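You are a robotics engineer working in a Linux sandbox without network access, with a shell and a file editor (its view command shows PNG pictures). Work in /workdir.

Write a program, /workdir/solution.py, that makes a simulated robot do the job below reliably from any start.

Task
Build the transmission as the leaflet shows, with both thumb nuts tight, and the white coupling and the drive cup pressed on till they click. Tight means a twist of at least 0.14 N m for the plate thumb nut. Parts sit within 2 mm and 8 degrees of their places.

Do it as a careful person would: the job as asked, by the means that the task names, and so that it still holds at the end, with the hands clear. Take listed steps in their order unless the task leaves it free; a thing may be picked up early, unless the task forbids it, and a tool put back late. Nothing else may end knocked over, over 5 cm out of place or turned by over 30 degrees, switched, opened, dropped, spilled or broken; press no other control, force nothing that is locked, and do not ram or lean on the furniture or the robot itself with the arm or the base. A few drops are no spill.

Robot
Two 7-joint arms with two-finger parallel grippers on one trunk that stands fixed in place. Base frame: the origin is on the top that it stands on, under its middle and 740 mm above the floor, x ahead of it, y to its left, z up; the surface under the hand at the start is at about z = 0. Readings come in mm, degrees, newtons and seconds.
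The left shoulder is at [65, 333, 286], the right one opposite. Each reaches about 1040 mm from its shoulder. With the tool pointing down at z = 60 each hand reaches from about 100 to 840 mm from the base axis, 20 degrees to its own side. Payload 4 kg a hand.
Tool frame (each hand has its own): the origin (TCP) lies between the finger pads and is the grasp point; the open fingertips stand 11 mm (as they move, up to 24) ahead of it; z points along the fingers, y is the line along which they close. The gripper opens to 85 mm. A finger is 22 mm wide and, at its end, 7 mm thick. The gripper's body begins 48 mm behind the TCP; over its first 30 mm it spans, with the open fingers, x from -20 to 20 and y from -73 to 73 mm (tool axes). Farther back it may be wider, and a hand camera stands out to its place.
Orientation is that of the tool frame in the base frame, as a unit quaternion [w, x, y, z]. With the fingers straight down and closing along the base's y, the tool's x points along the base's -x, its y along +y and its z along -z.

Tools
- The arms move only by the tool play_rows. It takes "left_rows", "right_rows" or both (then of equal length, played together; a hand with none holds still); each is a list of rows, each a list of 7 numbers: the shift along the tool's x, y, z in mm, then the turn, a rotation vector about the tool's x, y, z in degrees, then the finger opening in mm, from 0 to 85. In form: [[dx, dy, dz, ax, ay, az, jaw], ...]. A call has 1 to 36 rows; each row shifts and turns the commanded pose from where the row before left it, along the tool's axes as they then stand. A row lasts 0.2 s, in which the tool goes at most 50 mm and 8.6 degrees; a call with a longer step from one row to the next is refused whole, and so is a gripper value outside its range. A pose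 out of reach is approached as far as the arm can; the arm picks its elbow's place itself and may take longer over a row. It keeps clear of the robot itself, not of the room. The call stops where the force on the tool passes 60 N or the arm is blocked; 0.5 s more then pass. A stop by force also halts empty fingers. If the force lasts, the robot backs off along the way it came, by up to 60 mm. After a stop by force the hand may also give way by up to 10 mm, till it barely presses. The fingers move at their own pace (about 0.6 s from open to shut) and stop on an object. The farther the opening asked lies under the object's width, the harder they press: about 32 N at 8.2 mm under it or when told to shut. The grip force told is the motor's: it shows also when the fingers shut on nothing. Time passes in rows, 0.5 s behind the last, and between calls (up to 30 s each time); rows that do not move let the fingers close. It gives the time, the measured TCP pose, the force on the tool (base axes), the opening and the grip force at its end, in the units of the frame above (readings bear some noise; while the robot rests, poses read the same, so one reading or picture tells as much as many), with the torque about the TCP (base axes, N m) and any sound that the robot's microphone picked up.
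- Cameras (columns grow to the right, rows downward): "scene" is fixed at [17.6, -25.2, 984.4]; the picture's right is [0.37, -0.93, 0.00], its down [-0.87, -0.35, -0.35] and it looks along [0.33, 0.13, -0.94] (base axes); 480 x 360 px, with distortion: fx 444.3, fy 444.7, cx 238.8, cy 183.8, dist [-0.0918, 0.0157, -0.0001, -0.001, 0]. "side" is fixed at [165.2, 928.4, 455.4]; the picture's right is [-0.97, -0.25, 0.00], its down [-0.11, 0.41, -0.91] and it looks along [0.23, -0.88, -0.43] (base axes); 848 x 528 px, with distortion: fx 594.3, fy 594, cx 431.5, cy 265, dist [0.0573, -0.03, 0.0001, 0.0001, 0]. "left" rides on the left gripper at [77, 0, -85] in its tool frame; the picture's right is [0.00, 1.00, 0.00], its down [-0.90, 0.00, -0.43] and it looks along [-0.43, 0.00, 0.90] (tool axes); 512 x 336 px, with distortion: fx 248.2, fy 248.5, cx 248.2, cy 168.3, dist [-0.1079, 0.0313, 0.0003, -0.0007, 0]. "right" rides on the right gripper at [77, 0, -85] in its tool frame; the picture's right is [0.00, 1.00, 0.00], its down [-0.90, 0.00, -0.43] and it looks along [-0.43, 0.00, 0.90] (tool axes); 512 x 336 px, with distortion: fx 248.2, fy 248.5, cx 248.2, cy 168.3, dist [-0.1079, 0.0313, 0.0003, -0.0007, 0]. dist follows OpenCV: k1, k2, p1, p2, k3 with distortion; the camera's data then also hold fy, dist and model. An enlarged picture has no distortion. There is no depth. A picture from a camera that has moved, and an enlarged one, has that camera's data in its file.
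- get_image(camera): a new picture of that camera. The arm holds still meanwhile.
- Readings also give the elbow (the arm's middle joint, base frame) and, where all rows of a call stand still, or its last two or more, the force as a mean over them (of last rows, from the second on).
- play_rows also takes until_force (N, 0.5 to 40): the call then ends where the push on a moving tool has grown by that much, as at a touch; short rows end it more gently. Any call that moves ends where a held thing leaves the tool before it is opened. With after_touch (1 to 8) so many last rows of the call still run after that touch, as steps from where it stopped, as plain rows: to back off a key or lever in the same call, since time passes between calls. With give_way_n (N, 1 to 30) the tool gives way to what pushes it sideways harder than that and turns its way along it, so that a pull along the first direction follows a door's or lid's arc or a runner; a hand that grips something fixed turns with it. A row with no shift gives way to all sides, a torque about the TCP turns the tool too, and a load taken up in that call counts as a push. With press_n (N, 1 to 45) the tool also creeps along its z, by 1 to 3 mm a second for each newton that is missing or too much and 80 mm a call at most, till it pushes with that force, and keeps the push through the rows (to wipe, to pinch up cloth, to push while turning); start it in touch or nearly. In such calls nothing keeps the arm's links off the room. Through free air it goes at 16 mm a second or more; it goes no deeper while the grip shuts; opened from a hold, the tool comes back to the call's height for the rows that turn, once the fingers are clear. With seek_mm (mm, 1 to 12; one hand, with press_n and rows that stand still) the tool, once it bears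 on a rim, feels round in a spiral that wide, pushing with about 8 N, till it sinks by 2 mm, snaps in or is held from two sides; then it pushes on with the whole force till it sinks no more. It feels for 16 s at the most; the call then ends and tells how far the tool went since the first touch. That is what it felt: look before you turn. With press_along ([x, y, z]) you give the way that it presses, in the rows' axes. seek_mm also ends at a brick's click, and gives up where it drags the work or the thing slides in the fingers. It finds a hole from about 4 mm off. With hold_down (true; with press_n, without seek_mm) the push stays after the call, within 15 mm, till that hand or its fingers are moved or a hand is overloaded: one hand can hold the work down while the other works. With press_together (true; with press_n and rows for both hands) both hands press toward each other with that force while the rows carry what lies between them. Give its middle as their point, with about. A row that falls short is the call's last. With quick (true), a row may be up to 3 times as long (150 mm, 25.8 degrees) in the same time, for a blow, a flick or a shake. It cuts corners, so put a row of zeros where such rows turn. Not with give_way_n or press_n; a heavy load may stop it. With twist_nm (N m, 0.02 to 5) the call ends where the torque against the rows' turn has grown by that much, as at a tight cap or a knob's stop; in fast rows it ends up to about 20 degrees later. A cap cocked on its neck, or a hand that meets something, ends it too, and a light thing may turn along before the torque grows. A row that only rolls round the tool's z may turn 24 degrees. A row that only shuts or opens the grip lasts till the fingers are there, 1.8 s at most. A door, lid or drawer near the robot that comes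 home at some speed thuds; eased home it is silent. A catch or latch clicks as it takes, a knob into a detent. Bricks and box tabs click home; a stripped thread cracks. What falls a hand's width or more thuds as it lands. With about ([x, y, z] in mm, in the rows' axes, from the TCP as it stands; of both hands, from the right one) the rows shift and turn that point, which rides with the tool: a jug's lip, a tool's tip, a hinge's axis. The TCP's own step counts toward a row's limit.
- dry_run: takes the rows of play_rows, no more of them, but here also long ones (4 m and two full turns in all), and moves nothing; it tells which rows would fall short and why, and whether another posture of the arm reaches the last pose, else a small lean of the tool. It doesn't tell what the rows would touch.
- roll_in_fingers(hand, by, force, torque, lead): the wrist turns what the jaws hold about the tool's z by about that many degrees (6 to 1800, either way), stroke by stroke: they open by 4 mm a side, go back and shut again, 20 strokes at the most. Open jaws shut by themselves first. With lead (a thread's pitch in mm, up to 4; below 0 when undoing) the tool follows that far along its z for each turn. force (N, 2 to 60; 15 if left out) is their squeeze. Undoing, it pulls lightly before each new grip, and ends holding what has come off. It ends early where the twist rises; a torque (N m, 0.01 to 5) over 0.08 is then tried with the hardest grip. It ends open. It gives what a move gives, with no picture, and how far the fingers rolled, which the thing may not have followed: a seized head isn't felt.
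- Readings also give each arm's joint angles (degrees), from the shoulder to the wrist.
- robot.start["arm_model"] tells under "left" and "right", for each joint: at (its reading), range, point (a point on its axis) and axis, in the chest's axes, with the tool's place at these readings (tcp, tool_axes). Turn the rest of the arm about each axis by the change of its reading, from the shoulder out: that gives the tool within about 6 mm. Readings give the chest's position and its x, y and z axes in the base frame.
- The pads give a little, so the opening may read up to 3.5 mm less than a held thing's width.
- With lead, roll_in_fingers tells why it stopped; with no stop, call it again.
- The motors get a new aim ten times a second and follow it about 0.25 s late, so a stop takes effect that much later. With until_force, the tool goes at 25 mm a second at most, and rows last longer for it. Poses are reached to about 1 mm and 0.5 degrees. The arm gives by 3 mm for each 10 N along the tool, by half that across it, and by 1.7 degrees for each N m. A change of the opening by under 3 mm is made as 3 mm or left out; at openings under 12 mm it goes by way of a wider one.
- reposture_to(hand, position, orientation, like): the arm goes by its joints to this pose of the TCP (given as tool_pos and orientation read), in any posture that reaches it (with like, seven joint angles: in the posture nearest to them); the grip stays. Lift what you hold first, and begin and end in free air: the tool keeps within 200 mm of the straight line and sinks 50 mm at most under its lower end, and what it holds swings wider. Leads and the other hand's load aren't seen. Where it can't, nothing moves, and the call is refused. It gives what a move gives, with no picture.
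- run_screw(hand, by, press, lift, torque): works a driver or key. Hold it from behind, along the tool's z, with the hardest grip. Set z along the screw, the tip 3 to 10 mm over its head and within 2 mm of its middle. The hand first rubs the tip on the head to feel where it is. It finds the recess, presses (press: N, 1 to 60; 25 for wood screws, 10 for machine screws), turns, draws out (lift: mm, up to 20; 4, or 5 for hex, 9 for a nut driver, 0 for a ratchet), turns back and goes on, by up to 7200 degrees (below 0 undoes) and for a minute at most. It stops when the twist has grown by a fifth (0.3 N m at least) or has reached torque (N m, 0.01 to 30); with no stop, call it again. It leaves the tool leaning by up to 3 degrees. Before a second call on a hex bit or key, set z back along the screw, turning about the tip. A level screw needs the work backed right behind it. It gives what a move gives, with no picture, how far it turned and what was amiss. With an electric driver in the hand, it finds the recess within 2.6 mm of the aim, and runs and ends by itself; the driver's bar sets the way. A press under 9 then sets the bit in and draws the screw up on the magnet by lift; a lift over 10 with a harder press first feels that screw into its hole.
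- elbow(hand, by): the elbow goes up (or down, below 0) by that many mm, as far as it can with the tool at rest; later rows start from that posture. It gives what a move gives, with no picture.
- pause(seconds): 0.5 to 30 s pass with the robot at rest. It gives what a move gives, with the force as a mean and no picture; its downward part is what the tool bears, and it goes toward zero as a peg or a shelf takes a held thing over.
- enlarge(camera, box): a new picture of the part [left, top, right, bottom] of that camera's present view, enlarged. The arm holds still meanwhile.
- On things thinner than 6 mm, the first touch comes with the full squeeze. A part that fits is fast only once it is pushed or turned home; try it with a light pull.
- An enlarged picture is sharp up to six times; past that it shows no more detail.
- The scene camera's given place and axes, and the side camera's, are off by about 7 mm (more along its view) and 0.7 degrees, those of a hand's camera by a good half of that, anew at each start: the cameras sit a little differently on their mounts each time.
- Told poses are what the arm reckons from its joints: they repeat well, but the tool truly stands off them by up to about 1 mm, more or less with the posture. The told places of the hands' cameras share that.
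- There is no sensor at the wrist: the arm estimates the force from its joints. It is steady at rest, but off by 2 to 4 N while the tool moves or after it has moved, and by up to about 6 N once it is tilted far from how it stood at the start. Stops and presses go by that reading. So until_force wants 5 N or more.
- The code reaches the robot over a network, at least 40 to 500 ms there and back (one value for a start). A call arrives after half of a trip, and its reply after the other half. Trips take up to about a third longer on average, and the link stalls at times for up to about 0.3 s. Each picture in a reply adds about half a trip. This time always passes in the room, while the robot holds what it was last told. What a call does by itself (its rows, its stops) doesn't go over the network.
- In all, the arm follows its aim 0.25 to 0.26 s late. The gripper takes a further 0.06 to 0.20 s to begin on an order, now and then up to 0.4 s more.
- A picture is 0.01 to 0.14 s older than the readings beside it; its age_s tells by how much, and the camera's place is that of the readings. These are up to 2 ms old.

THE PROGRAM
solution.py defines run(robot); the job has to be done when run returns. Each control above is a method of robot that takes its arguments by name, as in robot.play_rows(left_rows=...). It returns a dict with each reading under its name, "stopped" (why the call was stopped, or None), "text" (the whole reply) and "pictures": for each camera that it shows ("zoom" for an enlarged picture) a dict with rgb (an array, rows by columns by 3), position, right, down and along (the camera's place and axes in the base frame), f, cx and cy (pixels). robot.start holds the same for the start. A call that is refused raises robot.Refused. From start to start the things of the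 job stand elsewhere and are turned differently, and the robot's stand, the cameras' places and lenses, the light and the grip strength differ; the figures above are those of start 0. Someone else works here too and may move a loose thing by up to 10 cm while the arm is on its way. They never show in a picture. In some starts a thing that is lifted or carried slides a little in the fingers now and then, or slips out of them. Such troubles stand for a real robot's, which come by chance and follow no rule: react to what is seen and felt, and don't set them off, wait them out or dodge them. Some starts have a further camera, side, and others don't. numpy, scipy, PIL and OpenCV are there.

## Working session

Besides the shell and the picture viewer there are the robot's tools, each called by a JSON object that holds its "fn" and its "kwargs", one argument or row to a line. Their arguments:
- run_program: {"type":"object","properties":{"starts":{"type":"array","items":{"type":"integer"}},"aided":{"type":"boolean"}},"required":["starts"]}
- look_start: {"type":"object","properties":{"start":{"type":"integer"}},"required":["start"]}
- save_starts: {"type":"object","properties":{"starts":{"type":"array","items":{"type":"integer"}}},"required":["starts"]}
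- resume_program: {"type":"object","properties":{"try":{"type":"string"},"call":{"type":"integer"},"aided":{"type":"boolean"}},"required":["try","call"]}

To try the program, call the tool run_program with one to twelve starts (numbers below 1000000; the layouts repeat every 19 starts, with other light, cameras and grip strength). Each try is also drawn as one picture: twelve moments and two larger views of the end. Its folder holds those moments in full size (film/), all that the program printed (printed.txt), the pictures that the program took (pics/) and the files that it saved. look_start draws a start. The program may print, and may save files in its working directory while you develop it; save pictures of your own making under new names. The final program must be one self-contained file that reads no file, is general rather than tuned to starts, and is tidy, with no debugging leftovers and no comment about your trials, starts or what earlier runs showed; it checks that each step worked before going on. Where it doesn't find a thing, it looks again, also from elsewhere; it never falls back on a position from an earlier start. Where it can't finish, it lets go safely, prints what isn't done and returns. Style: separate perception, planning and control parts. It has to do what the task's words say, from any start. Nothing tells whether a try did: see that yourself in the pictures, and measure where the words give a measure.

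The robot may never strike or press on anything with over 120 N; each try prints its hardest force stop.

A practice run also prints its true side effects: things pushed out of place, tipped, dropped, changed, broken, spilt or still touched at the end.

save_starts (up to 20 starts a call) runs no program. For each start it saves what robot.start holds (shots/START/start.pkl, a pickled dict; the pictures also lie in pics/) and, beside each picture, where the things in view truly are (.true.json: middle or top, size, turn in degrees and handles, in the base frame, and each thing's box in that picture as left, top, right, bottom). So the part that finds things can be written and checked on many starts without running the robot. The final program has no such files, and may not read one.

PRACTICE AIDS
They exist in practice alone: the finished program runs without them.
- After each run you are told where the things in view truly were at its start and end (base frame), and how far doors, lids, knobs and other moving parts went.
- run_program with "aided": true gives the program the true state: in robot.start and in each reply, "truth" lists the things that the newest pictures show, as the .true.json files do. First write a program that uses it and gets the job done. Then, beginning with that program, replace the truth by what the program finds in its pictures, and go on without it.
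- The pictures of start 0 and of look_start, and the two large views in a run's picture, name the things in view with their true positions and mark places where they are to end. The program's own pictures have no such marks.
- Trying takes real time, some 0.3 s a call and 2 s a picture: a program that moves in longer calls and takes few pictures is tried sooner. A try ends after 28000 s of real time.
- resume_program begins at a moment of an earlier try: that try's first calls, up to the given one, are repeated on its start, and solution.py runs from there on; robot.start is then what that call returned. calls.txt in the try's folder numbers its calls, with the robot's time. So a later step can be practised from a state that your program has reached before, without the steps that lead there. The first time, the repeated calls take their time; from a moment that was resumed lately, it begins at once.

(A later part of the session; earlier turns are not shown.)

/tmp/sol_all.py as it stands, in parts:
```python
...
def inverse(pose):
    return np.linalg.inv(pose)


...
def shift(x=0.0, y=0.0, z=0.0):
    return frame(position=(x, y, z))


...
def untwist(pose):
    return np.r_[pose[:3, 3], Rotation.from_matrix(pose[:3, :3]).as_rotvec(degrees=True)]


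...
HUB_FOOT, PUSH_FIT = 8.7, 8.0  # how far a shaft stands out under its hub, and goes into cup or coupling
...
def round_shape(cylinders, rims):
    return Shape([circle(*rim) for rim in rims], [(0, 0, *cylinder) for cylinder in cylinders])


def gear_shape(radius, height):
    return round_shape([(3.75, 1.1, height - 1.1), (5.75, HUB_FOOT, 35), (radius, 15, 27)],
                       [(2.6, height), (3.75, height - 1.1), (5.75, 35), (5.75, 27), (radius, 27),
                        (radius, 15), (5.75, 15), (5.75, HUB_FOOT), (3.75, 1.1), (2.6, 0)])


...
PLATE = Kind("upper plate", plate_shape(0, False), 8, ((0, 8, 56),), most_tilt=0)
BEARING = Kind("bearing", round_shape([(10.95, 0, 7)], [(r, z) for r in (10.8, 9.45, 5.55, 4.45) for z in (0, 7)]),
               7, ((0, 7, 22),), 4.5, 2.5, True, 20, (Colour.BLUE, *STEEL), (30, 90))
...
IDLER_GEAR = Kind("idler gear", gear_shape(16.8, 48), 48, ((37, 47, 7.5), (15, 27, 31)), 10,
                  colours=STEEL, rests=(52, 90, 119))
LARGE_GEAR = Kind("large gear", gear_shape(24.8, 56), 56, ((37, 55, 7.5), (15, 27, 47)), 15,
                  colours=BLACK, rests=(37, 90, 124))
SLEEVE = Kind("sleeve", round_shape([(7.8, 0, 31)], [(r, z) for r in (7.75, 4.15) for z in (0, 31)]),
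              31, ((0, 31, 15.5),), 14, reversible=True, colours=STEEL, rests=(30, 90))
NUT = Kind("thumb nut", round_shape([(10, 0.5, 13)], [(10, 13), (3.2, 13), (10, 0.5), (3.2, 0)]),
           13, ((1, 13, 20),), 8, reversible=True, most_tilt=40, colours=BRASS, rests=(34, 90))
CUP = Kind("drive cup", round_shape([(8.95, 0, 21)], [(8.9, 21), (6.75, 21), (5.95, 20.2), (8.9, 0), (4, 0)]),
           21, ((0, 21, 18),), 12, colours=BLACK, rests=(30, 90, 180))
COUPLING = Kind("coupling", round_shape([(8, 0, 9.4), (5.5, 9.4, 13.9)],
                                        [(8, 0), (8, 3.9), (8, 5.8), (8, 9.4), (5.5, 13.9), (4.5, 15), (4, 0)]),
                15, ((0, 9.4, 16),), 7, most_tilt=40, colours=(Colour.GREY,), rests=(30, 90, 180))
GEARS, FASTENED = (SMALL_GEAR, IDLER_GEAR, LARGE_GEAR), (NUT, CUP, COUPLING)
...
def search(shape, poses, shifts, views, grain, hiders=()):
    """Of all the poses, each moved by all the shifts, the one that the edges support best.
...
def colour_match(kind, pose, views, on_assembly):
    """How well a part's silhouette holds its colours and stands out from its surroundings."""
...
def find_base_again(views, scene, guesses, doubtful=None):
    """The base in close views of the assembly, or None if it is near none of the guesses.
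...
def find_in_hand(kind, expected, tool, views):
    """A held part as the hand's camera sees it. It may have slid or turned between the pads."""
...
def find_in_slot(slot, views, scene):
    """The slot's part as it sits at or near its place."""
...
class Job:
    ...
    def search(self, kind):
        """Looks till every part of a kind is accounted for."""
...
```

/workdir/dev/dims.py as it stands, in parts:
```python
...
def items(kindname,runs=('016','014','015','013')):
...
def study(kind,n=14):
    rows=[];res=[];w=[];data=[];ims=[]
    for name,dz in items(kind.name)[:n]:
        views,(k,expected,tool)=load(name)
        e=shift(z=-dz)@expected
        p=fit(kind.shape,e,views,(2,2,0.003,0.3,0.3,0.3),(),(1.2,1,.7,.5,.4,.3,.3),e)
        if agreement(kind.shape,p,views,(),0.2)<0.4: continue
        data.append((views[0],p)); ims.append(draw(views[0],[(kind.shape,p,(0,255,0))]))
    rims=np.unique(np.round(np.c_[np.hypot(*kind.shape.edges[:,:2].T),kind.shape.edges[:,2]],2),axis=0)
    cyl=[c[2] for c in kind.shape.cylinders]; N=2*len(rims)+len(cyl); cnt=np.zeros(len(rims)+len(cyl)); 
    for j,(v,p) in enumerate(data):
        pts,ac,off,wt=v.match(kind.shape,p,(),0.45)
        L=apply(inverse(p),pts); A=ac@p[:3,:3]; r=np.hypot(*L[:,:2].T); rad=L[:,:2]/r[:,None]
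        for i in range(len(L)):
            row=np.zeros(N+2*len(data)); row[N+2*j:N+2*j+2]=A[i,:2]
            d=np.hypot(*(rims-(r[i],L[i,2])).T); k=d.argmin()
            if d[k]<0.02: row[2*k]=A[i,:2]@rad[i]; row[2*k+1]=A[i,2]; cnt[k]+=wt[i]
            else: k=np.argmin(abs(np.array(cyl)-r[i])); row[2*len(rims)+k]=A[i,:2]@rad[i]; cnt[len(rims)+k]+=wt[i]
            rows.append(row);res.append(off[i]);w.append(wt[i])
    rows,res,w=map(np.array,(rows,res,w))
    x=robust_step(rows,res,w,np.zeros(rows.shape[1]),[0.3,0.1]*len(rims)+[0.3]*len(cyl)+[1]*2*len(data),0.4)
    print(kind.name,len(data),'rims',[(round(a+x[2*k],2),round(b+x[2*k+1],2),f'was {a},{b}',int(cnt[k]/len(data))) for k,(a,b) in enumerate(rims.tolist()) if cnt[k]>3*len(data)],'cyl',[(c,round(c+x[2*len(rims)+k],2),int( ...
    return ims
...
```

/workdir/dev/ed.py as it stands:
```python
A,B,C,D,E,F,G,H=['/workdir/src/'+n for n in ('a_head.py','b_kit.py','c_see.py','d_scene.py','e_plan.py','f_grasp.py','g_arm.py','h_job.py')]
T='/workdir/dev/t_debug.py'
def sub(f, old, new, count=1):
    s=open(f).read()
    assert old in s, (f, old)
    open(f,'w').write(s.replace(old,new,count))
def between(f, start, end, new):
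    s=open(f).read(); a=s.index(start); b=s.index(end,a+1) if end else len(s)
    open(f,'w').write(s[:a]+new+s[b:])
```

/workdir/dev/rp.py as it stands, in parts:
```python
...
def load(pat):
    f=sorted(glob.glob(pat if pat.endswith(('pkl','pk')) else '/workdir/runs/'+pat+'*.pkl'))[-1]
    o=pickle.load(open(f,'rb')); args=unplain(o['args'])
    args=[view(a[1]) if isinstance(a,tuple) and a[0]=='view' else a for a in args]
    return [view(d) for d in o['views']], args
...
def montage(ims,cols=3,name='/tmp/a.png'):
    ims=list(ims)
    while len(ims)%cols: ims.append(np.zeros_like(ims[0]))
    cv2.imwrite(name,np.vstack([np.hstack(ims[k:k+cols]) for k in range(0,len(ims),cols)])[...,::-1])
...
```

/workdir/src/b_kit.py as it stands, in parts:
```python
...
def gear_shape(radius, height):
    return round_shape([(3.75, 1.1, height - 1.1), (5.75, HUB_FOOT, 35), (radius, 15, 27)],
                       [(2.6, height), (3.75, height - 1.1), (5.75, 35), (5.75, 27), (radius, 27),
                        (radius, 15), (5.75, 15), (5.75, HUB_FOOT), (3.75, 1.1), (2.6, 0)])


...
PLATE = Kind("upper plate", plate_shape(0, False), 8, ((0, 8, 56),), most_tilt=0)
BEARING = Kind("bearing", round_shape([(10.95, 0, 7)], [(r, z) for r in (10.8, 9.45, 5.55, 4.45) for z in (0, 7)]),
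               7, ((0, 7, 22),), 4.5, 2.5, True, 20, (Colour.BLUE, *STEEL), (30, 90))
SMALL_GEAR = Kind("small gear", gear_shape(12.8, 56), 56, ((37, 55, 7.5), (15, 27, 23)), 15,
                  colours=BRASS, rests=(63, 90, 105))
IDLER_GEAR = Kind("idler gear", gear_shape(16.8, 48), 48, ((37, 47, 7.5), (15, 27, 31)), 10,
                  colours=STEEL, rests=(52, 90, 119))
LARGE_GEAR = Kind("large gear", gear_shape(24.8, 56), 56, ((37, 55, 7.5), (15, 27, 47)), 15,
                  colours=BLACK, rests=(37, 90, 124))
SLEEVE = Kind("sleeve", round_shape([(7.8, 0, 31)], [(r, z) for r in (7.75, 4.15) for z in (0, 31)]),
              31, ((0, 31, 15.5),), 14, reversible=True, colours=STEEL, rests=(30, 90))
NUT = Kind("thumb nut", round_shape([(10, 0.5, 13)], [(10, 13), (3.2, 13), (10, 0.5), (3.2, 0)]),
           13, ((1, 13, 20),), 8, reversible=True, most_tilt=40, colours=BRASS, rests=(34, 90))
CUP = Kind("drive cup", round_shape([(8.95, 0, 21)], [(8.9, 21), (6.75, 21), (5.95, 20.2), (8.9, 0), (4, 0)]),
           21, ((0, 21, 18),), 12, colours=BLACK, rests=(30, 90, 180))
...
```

View /tmp/a.png

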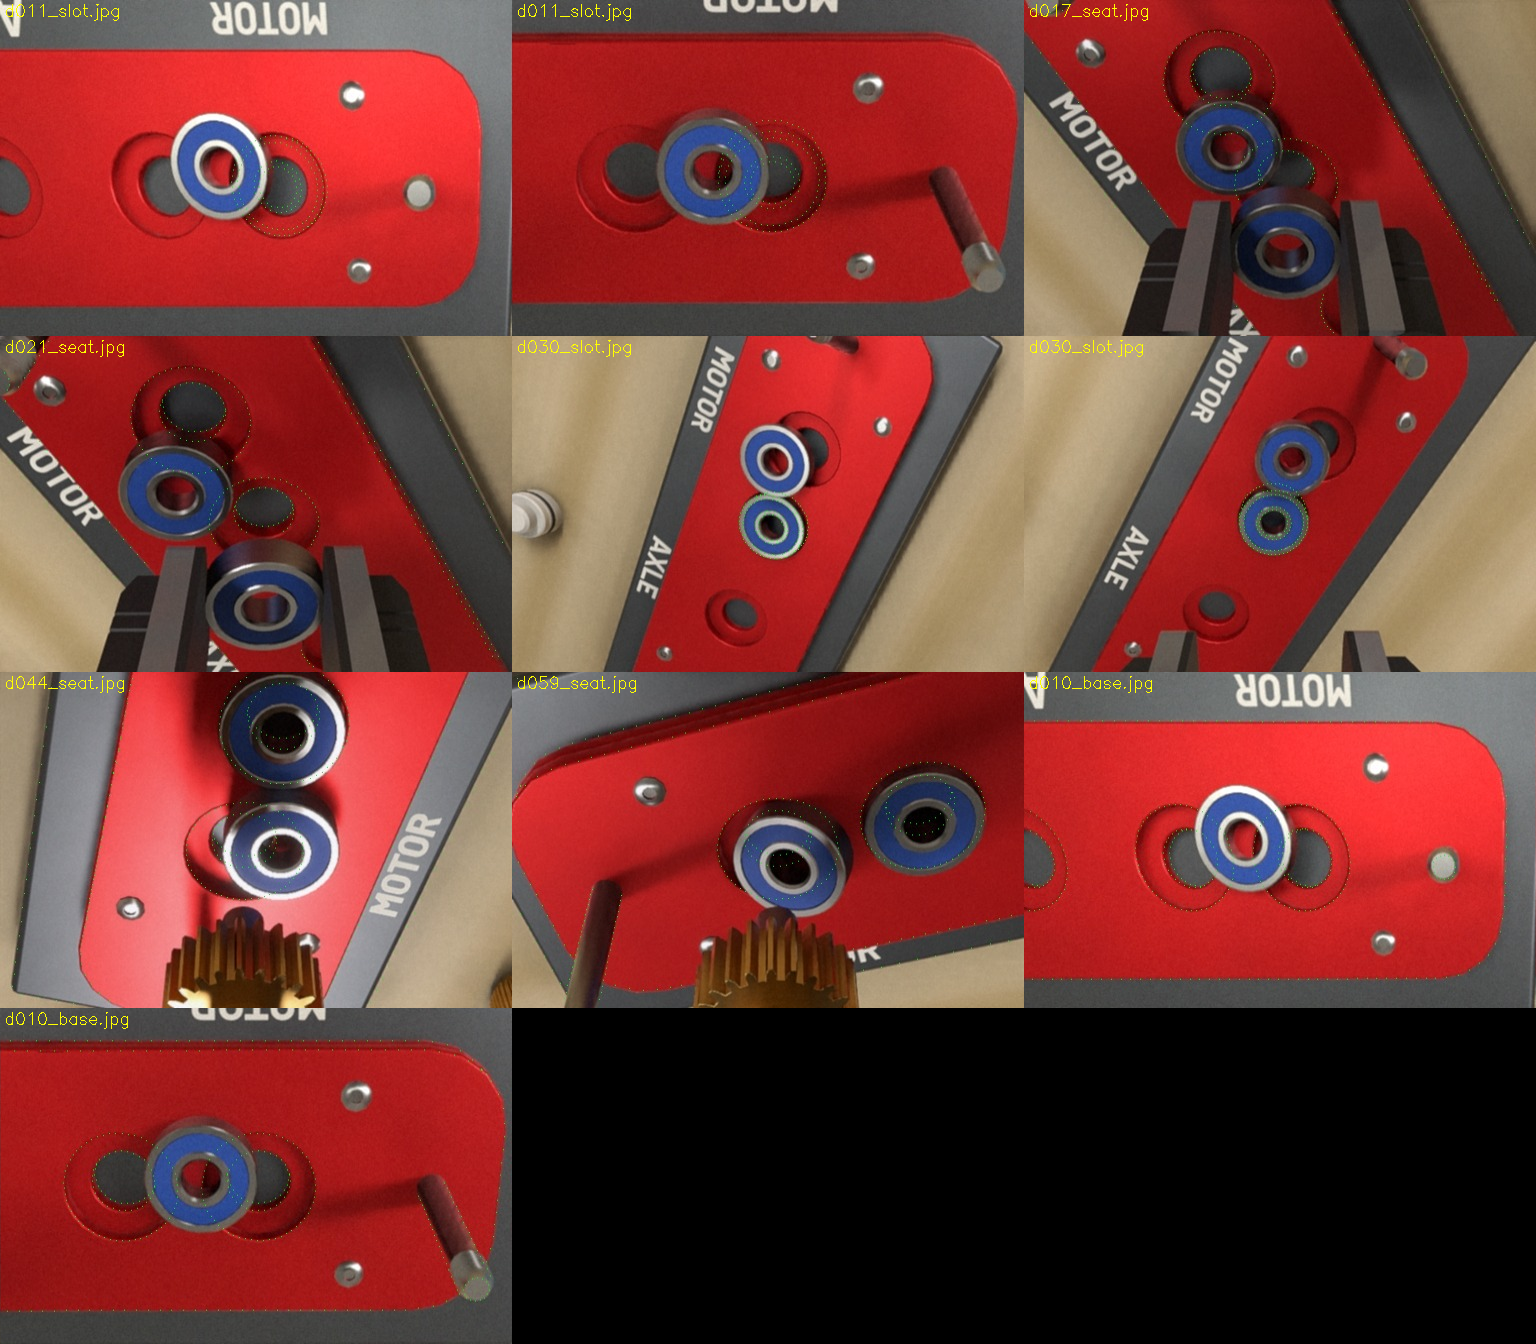

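```bash
cd /workdir/dev; sed -i 's/views,(),0.2)<0.4/views,(),0.2)<0.2/' dims.py; python3 - <<'EOF'
from dims import *
np.set_printoptions(legacy='1.25')
ims=study(NUT)[:4]+study(CUP)[:1]+study(COUPLING)[:1]
study(IDLER_GEAR);study(LARGE_GEAR)
montage(ims,3)
EOF
```

```text
thumb nut 8 rims [(3.23, 12.98, 'was 3.2,13.0', 13), (9.85, 0.52, 'was 10.0,0.5', 6), (9.95, 13.0, 'was 10.0,13.0', 21)] cyl [(10, 10.0, 0)]
drive cup 4 rims [(6.75, 21.01, 'was 6.75,21.0', 30), (8.93, 0.01, 'was 8.9,0.0', 17), (8.85, 20.99, 'was 8.9,21.0', 29)] cyl [(8.95, 8.95, 0)]
coupling 4 rims [(4.52, 15.0, 'was 4.5,15.0', 18), (5.52, 13.9, 'was 5.5,13.9', 20), (7.99, 0.0, 'was 8.0,0.0', 13), (8.1, 3.9, 'was 8.0,3.9', 14), (8.05, 5.8, 'was 8.0,5.8', 14), (8.01, 9.4, 'was 8.0,9.4', 15)] cyl [(8, 8.0, 0), (5.5, 5.51, 3)]
idler gear 7 rims [(2.64, 48.02, 'was 2.6,48.0', 13), (3.75, 46.91, 'was 3.75,46.9', 7), (5.78, 27.0, 'was 5.75,27.0', 4), (5.88, 34.99, 'was 5.75,35.0', 3), (16.92, 14.99, 'was 16.8,15.0', 14), (16.94, 27.02, 'was 16.8,27.0', 16)] cyl [(3.75, 3.75, 0), (5.75, 5.75, 0), (16.8, 16.93, 6)]
large gear 5 rims [(2.65, 56.02, 'was 2.6,56.0', 13), (3.77, 54.92, 'was 3.75,54.9', 7), (5.72, 27.0, 'was 5.75,27.0', 3), (5.99, 34.98, 'was 5.75,35.0', 4), (24.82, 15.0, 'was 24.8,15.0', 27), (24.88, 26.99, 'was 24.8,27.0', 42)] cyl [(3.75, 3.75, 0), (5.75, 5.75, 0), (24.8, 24.85, 9)]
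```

View /tmp/a.png

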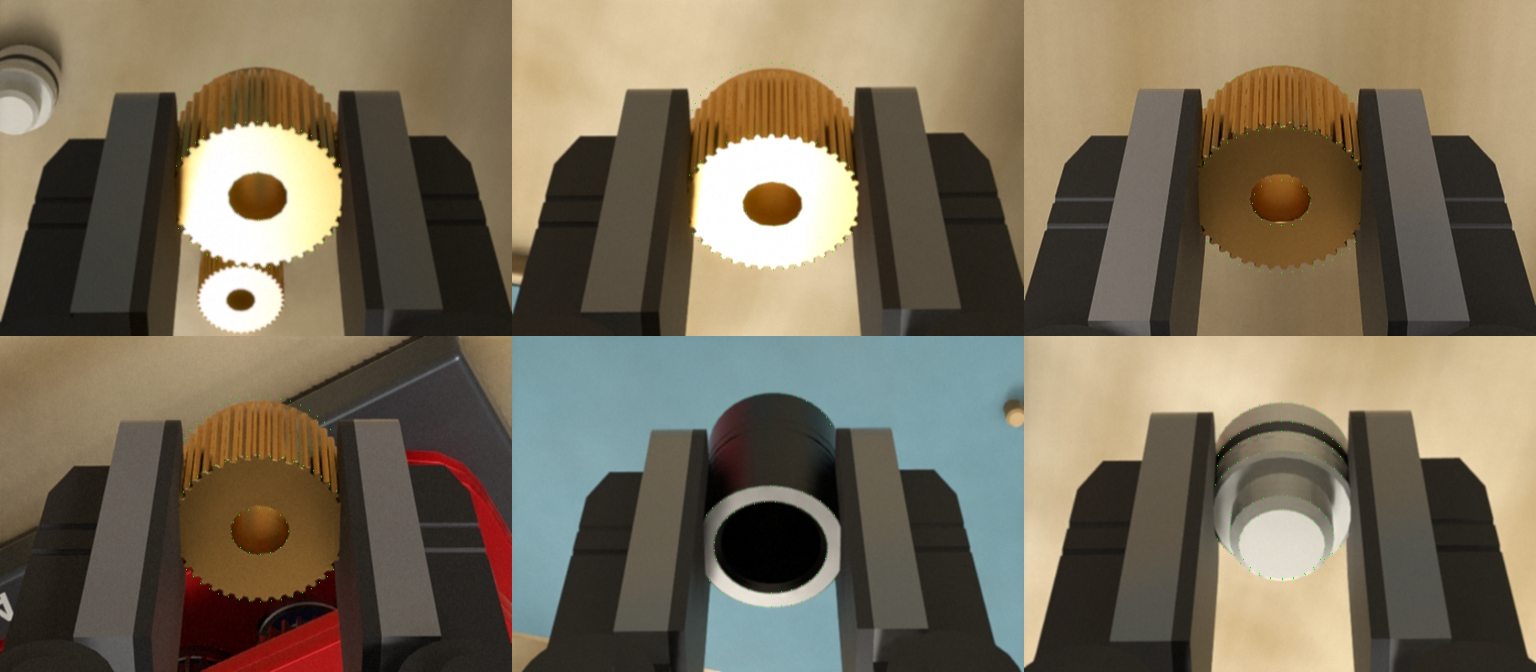

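```bash
cd /workdir/dev; cat > d2.py <<'EOF'
from dims import *
np.set_printoptions(legacy='1.25')
def bias(kind,n=16):
    out=[]
    for name,dz in items(kind.name)[:n]:
        views,(k,expected,tool)=load(name)
        e=shift(z=-dz)@expected; p=e
        for _ in range(4): p=find_in_hand(kind,p,tool,views); s=p.score; p=p.pose
        out.append([*(inverse(tool)@p-inverse(tool)@e)[[0,2],3],untwist(inverse(tool)@p@inverse(inverse(tool)@e))[4],s])
    out=np.array(out); print('  bias',kind.name,len(out),'x z tilt score',np.median(out,0),'sd',out.std(0))
if __name__=='__main__':
  bias(NUT)
  for top in (9.95,9.75,9.5):
    NUT.shape=round_shape([(9.3,0,13),(top,2.5,13)],[(top,13),(3.23,13),(9.3,0),(3.23,0)]); study(NUT); bias(NUT)
  NUT.shape=round_shape([(9.3,0,13)],[(3.23,13),(9.3,0),(3.23,0)]); study(NUT); bias(NUT)
  for k in (CUP,COUPLING,BEARING,SLEEVE,*GEARS): bias(k)
EOF
python3 d2.py
```

```text
  bias thumb nut 9 x z tilt score [-2.61  2.16 -1.92  0.54] sd [2.14 0.33 1.98 0.12]
thumb nut 8 rims [(3.25, 12.96, 'was 3.23,13.0', 15), (9.09, 0.03, 'was 9.3,0.0', 16), (9.91, 13.0, 'was 9.95,13.0', 22)] cyl [(9.3, 9.3, 0), (9.95, 9.95, 0)]
  bias thumb nut 9 x z tilt score [-1.2   0.83 -1.23  0.54] sd [1.28 0.5  0.93 0.13]
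thumb nut 8 rims [(3.26, 12.92, 'was 3.23,13.0', 15), (9.18, 0.03, 'was 9.3,0.0', 17), (9.69, 13.04, 'was 9.75,13.0', 24)] cyl [(9.3, 9.28, 0), (9.75, 9.73, 0)]
  bias thumb nut 9 x z tilt score [-0.88  0.76 -0.81  0.56] sd [1.21 1.16 1.31 0.13]
thumb nut 8 rims [(3.25, 12.95, 'was 3.23,13.0', 15), (9.1, 0.05, 'was 9.3,0.0', 18), (9.46, 12.99, 'was 9.5,13.0', 27)] cyl [(9.3, 9.3, 0), (9.5, 9.55, 0)]
  bias thumb nut 9 x z tilt score [-1.56  1.79 -0.8   0.59] sd [1.85 0.62 0.84 0.14]
thumb nut 8 rims [(3.25, 12.94, 'was 3.23,13.0', 15), (9.13, 0.04, 'was 9.3,0.0', 19)] cyl [(9.3, 9.31, 3)]
  bias thumb nut 9 x z tilt score [-1.18  0.33 -1.95  0.64] sd [0.5  0.94 0.74 0.17]
  bias drive cup 4 x z tilt score [-0.94  0.27  0.22  0.84] sd [0.29 0.28 0.52 0.02]
  bias coupling 4 x z tilt score [-0.1  -0.44 -0.2   0.76] sd [0.2  0.35 0.3  0.03]
  bias bearing 16 x z tilt score [ 0.3  -0.27 -0.17  0.91] sd [0.34 0.23 0.17 0.05]
  bias sleeve 11 x z tilt score [ 0.04 -0.58 -0.01  0.79] sd [0.43 0.24 0.29 0.07]
  bias small gear 8 x z tilt score [ 0.63 -1.21 -0.41  0.48] sd [0.42 1.07 0.56 0.05]
  bias idler gear 7 x z tilt score [ 0.34 -1.03 -0.15  0.44] sd [0.62 0.44 0.2  0.04]
  bias large gear 5 x z tilt score [ 0.26 -0.41  0.02  0.5 ] sd [0.23 0.13 0.26 0.03]
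```

```bash
cd /workdir/dev; python3 - <<'EOF'
from ed import *
sub(B,"for r in (10.8, 9.45, 5.55, 4.45)","for r in (10.82, 9.48, 5.6, 4.46)")
sub(B,"gear_shape(12.8, 56)","gear_shape(12.95, 56)")
sub(B,"gear_shape(16.8, 48)","gear_shape(16.95, 48)")
sub(B,"gear_shape(24.8, 56)","gear_shape(24.9, 56)")
sub(B,"""round_shape([(3.75, 1.1, height - 1.1), (5.75, HUB_FOOT, 35), (radius, 15, 27)],
                       [(2.6, height), (3.75, height - 1.1), (5.75, 35), (5.75, 27), (radius, 27),
                        (radius, 15), (5.75, 15), (5.75, HUB_FOOT), (3.75, 1.1), (2.6, 0)])""",
"""round_shape([(3.75, 1.1, height - 1.1), (5.85, HUB_FOOT, 35), (radius, 15, 27)],
                       [(2.65, height), (3.75, height - 1.1), (5.85, 35), (5.85, 27), (radius, 27),
                        (radius, 15), (5.85, 15), (5.85, HUB_FOOT), (3.75, 1.1), (2.65, 0)])""")
sub(B,"round_shape([(7.8, 0, 31)], [(r, z) for r in (7.75, 4.15) for z in (0, 31)])","round_shape([(7.9, 0, 31)], [(r, z) for r in (7.85, 4.16) for z in (0, 31)])")
sub(B,"round_shape([(10, 0.5, 13)], [(10, 13), (3.2, 13), (10, 0.5), (3.2, 0)])","round_shape([(9.05, 0, 13), (9.9, 2.5, 13)], [(9.9, 13), (3.25, 13), (9.05, 0), (3.25, 0)])")
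sub(B,"[(8.9, 21), (6.75, 21), (5.95, 20.2), (8.9, 0), (4, 0)]","[(8.83, 21), (6.73, 21), (5.95, 20.2), (8.9, 0), (4, 0)]")
EOF
python3 - <<'EOF'
from d2 import *
for k in (NUT,CUP,COUPLING,BEARING,SLEEVE,*GEARS): bias(k)
ims=study(NUT)
NUT.shape=round_shape([(9.05,0,13)],[(3.25,13),(9.05,0),(3.25,0)]); study(NUT); bias(NUT)
NUT.shape=round_shape([(9.05,0,13)],[(9.9,13),(9.2,13),(3.25,13),(9.05,0),(3.25,0)]); study(NUT); bias(NUT)
EOF
```

```text
  bias thumb nut 9 x z tilt score [-0.28 -0.08 -0.73  0.56] sd [1.08 0.89 0.38 0.13]
  bias drive cup 4 x z tilt score [-0.76 -0.11 -0.06  0.84] sd [0.3  0.29 0.51 0.01]
  bias coupling 4 x z tilt score [-0.1  -0.44 -0.2   0.76] sd [0.2  0.35 0.3  0.03]
  bias bearing 16 x z tilt score [ 0.12 -0.01 -0.13  0.91] sd [0.35 0.23 0.2  0.05]
  bias sleeve 11 x z tilt score [-0.44  0.07  0.14  0.79] sd [0.36 0.24 0.29 0.07]
  bias small gear 8 x z tilt score [ 0.29 -0.1  -0.03  0.49] sd [0.35 0.61 0.41 0.05]
  bias idler gear 7 x z tilt score [-0.11 -0.22 -0.03  0.44] sd [0.63 0.44 0.15 0.04]
  bias large gear 5 x z tilt score [0.06 0.06 0.15 0.51] sd [0.21 0.14 0.19 0.03]
thumb nut 8 rims [(3.26, 12.97, 'was 3.25,13.0', 15), (9.0, 0.02, 'was 9.05,0.0', 15), (9.88, 13.0, 'was 9.9,13.0', 24)] cyl [(9.05, 9.05, 0), (9.9, 9.9, 0)]
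thumb nut 8 rims [(3.26, 12.97, 'was 3.25,13.0', 15), (9.02, 0.02, 'was 9.05,0.0', 20)] cyl [(9.05, 9.02, 5)]
  bias thumb nut 9 x z tilt score [-0.46 -0.17 -0.48  0.66] sd [0.69 0.68 0.32 0.16]
thumb nut 8 rims [(3.26, 12.98, 'was 3.25,13.0', 15), (9.02, 0.03, 'was 9.05,0.0', 20), (9.38, 12.99, 'was 9.2,13.0', 24), (9.89, 13.0, 'was 9.9,13.0', 24)] cyl [(9.05, 9.0, 5)]
  bias thumb nut 9 x z tilt score [-0.02 -0.35 -1.09  0.55] sd [1.03 0.96 0.3  0.13]
```

```bash
cd /workdir/dev; cat > emp.py <<'EOF'
from rp import *
import re,collections
R=collections.defaultdict(list)
for f in sorted(glob.glob(f'/workdir/runs/{sys.argv[1]}*/printed.txt')):
    run=f.split('/')[-2]; L=open(f).read().split('\n')
    for i,l in enumerate(L):
        m=re.search(r'  base (d\d+)',l)
        if not m: continue
        views,args=load(f'{run}/{m[1]}')
        if len(args)<3 or args[2] is None: continue
        scene,slot=args[0],args[2]
        slot=[s for s in scene.slots if s.name==slot.name][0]
        b=find_base_again(views,scene,[scene.base],slot)
        if b is None: continue
        scene.base=b.pose
        p=find_in_slot(slot,views,scene)
        c=colour_match(slot.kind,p.pose,views,True) if slot.kind is not PLATE else 1
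        R[slot.kind.name,slot.filled].append((p.score,c,p.score*c))
for k in sorted(R):
    a=np.array(R[k]); print(k,len(a),*[np.percentile(a[:,j],[0,10,50,90,100]) for j in range(3)])
EOF
python3 emp.py 016
```

```text
('bearing', False) 40 [0.33 0.38 0.43 0.5  0.54] [0.57 0.57 0.59 0.6  0.68] [0.2  0.22 0.26 0.29 0.32]
('bearing', True) 39 [0.31 0.7  0.8  0.85 0.88] [0.74 0.93 0.94 0.95 0.96] [0.23 0.64 0.74 0.81 0.83]
('coupling', False) 4 [0.39 0.39 0.42 0.49 0.5 ] [0.29 0.3  0.33 0.4  0.42] [0.13 0.14 0.14 0.16 0.16]
('coupling', True) 8 [0.59 0.59 0.6  0.63 0.66] [0.67 0.69 0.72 0.73 0.74] [0.4  0.41 0.43 0.46 0.48]
('drive cup', False) 4 [0.28 0.29 0.3  0.32 0.32] [0.25 0.26 0.3  0.33 0.33] [0.08 0.08 0.09 0.1  0.1 ]
('drive cup', True) 8 [0.59 0.6  0.7  0.75 0.8 ] [0.4  0.41 0.51 0.61 0.63] [0.29 0.3  0.35 0.41 0.41]
('idler gear', False) 7 [0.13 0.13 0.16 0.2  0.2 ] [0.47 0.48 0.53 0.55 0.56] [0.07 0.07 0.08 0.1  0.1 ]
('idler gear', True) 7 [0.45 0.47 0.51 0.55 0.57] [0.79 0.8  0.83 0.84 0.84] [0.37 0.39 0.41 0.46 0.48]
('large gear', False) 7 [0.13 0.13 0.15 0.18 0.18] [0.05 0.06 0.07 0.08 0.08] [0.01 0.01 0.01 0.01 0.01]
('large gear', True) 7 [0.48 0.48 0.52 0.57 0.59] [0.57 0.58 0.62 0.63 0.64] [0.3  0.3  0.33 0.34 0.35]
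('sleeve', False) 12 [0.06 0.09 0.12 0.2  0.21] [0.59 0.61 0.76 0.86 0.9 ] [0.05 0.08 0.08 0.13 0.13]
('sleeve', True) 12 [0.65 0.72 0.75 0.82 0.84] [0.69 0.75 0.88 0.92 0.93] [0.49 0.52 0.65 0.73 0.75]
('small gear', False) 8 [0.17 0.18 0.22 0.22 0.23] [0.13 0.14 0.16 0.18 0.18] [0.03 0.03 0.03 0.04 0.04]
('small gear', True) 7 [0.54 0.54 0.6  0.61 0.61] [0.76 0.78 0.82 0.89 0.91] [0.41 0.42 0.5  0.52 0.53]
('thumb nut', False) 14 [0.1  0.11 0.14 0.16 0.17] [0.03 0.04 0.08 0.18 0.2 ] [0.   0.01 0.01 0.03 0.03]
('thumb nut', True) 23 [0.53 0.61 0.72 0.76 0.8 ] [0.87 0.87 0.91 0.98 0.98] [0.46 0.54 0.64 0.74 0.76]
('upper plate', False) 5 [0.17 0.18 0.21 0.21 0.21] [1. 1. 1. 1. 1.] [0.17 0.18 0.21 0.21 0.21]
('upper plate', True) 5 [0.69 0.71 0.75 0.84 0.85] [1. 1. 1. 1. 1.] [0.69 0.71 0.75 0.84 0.85]
```

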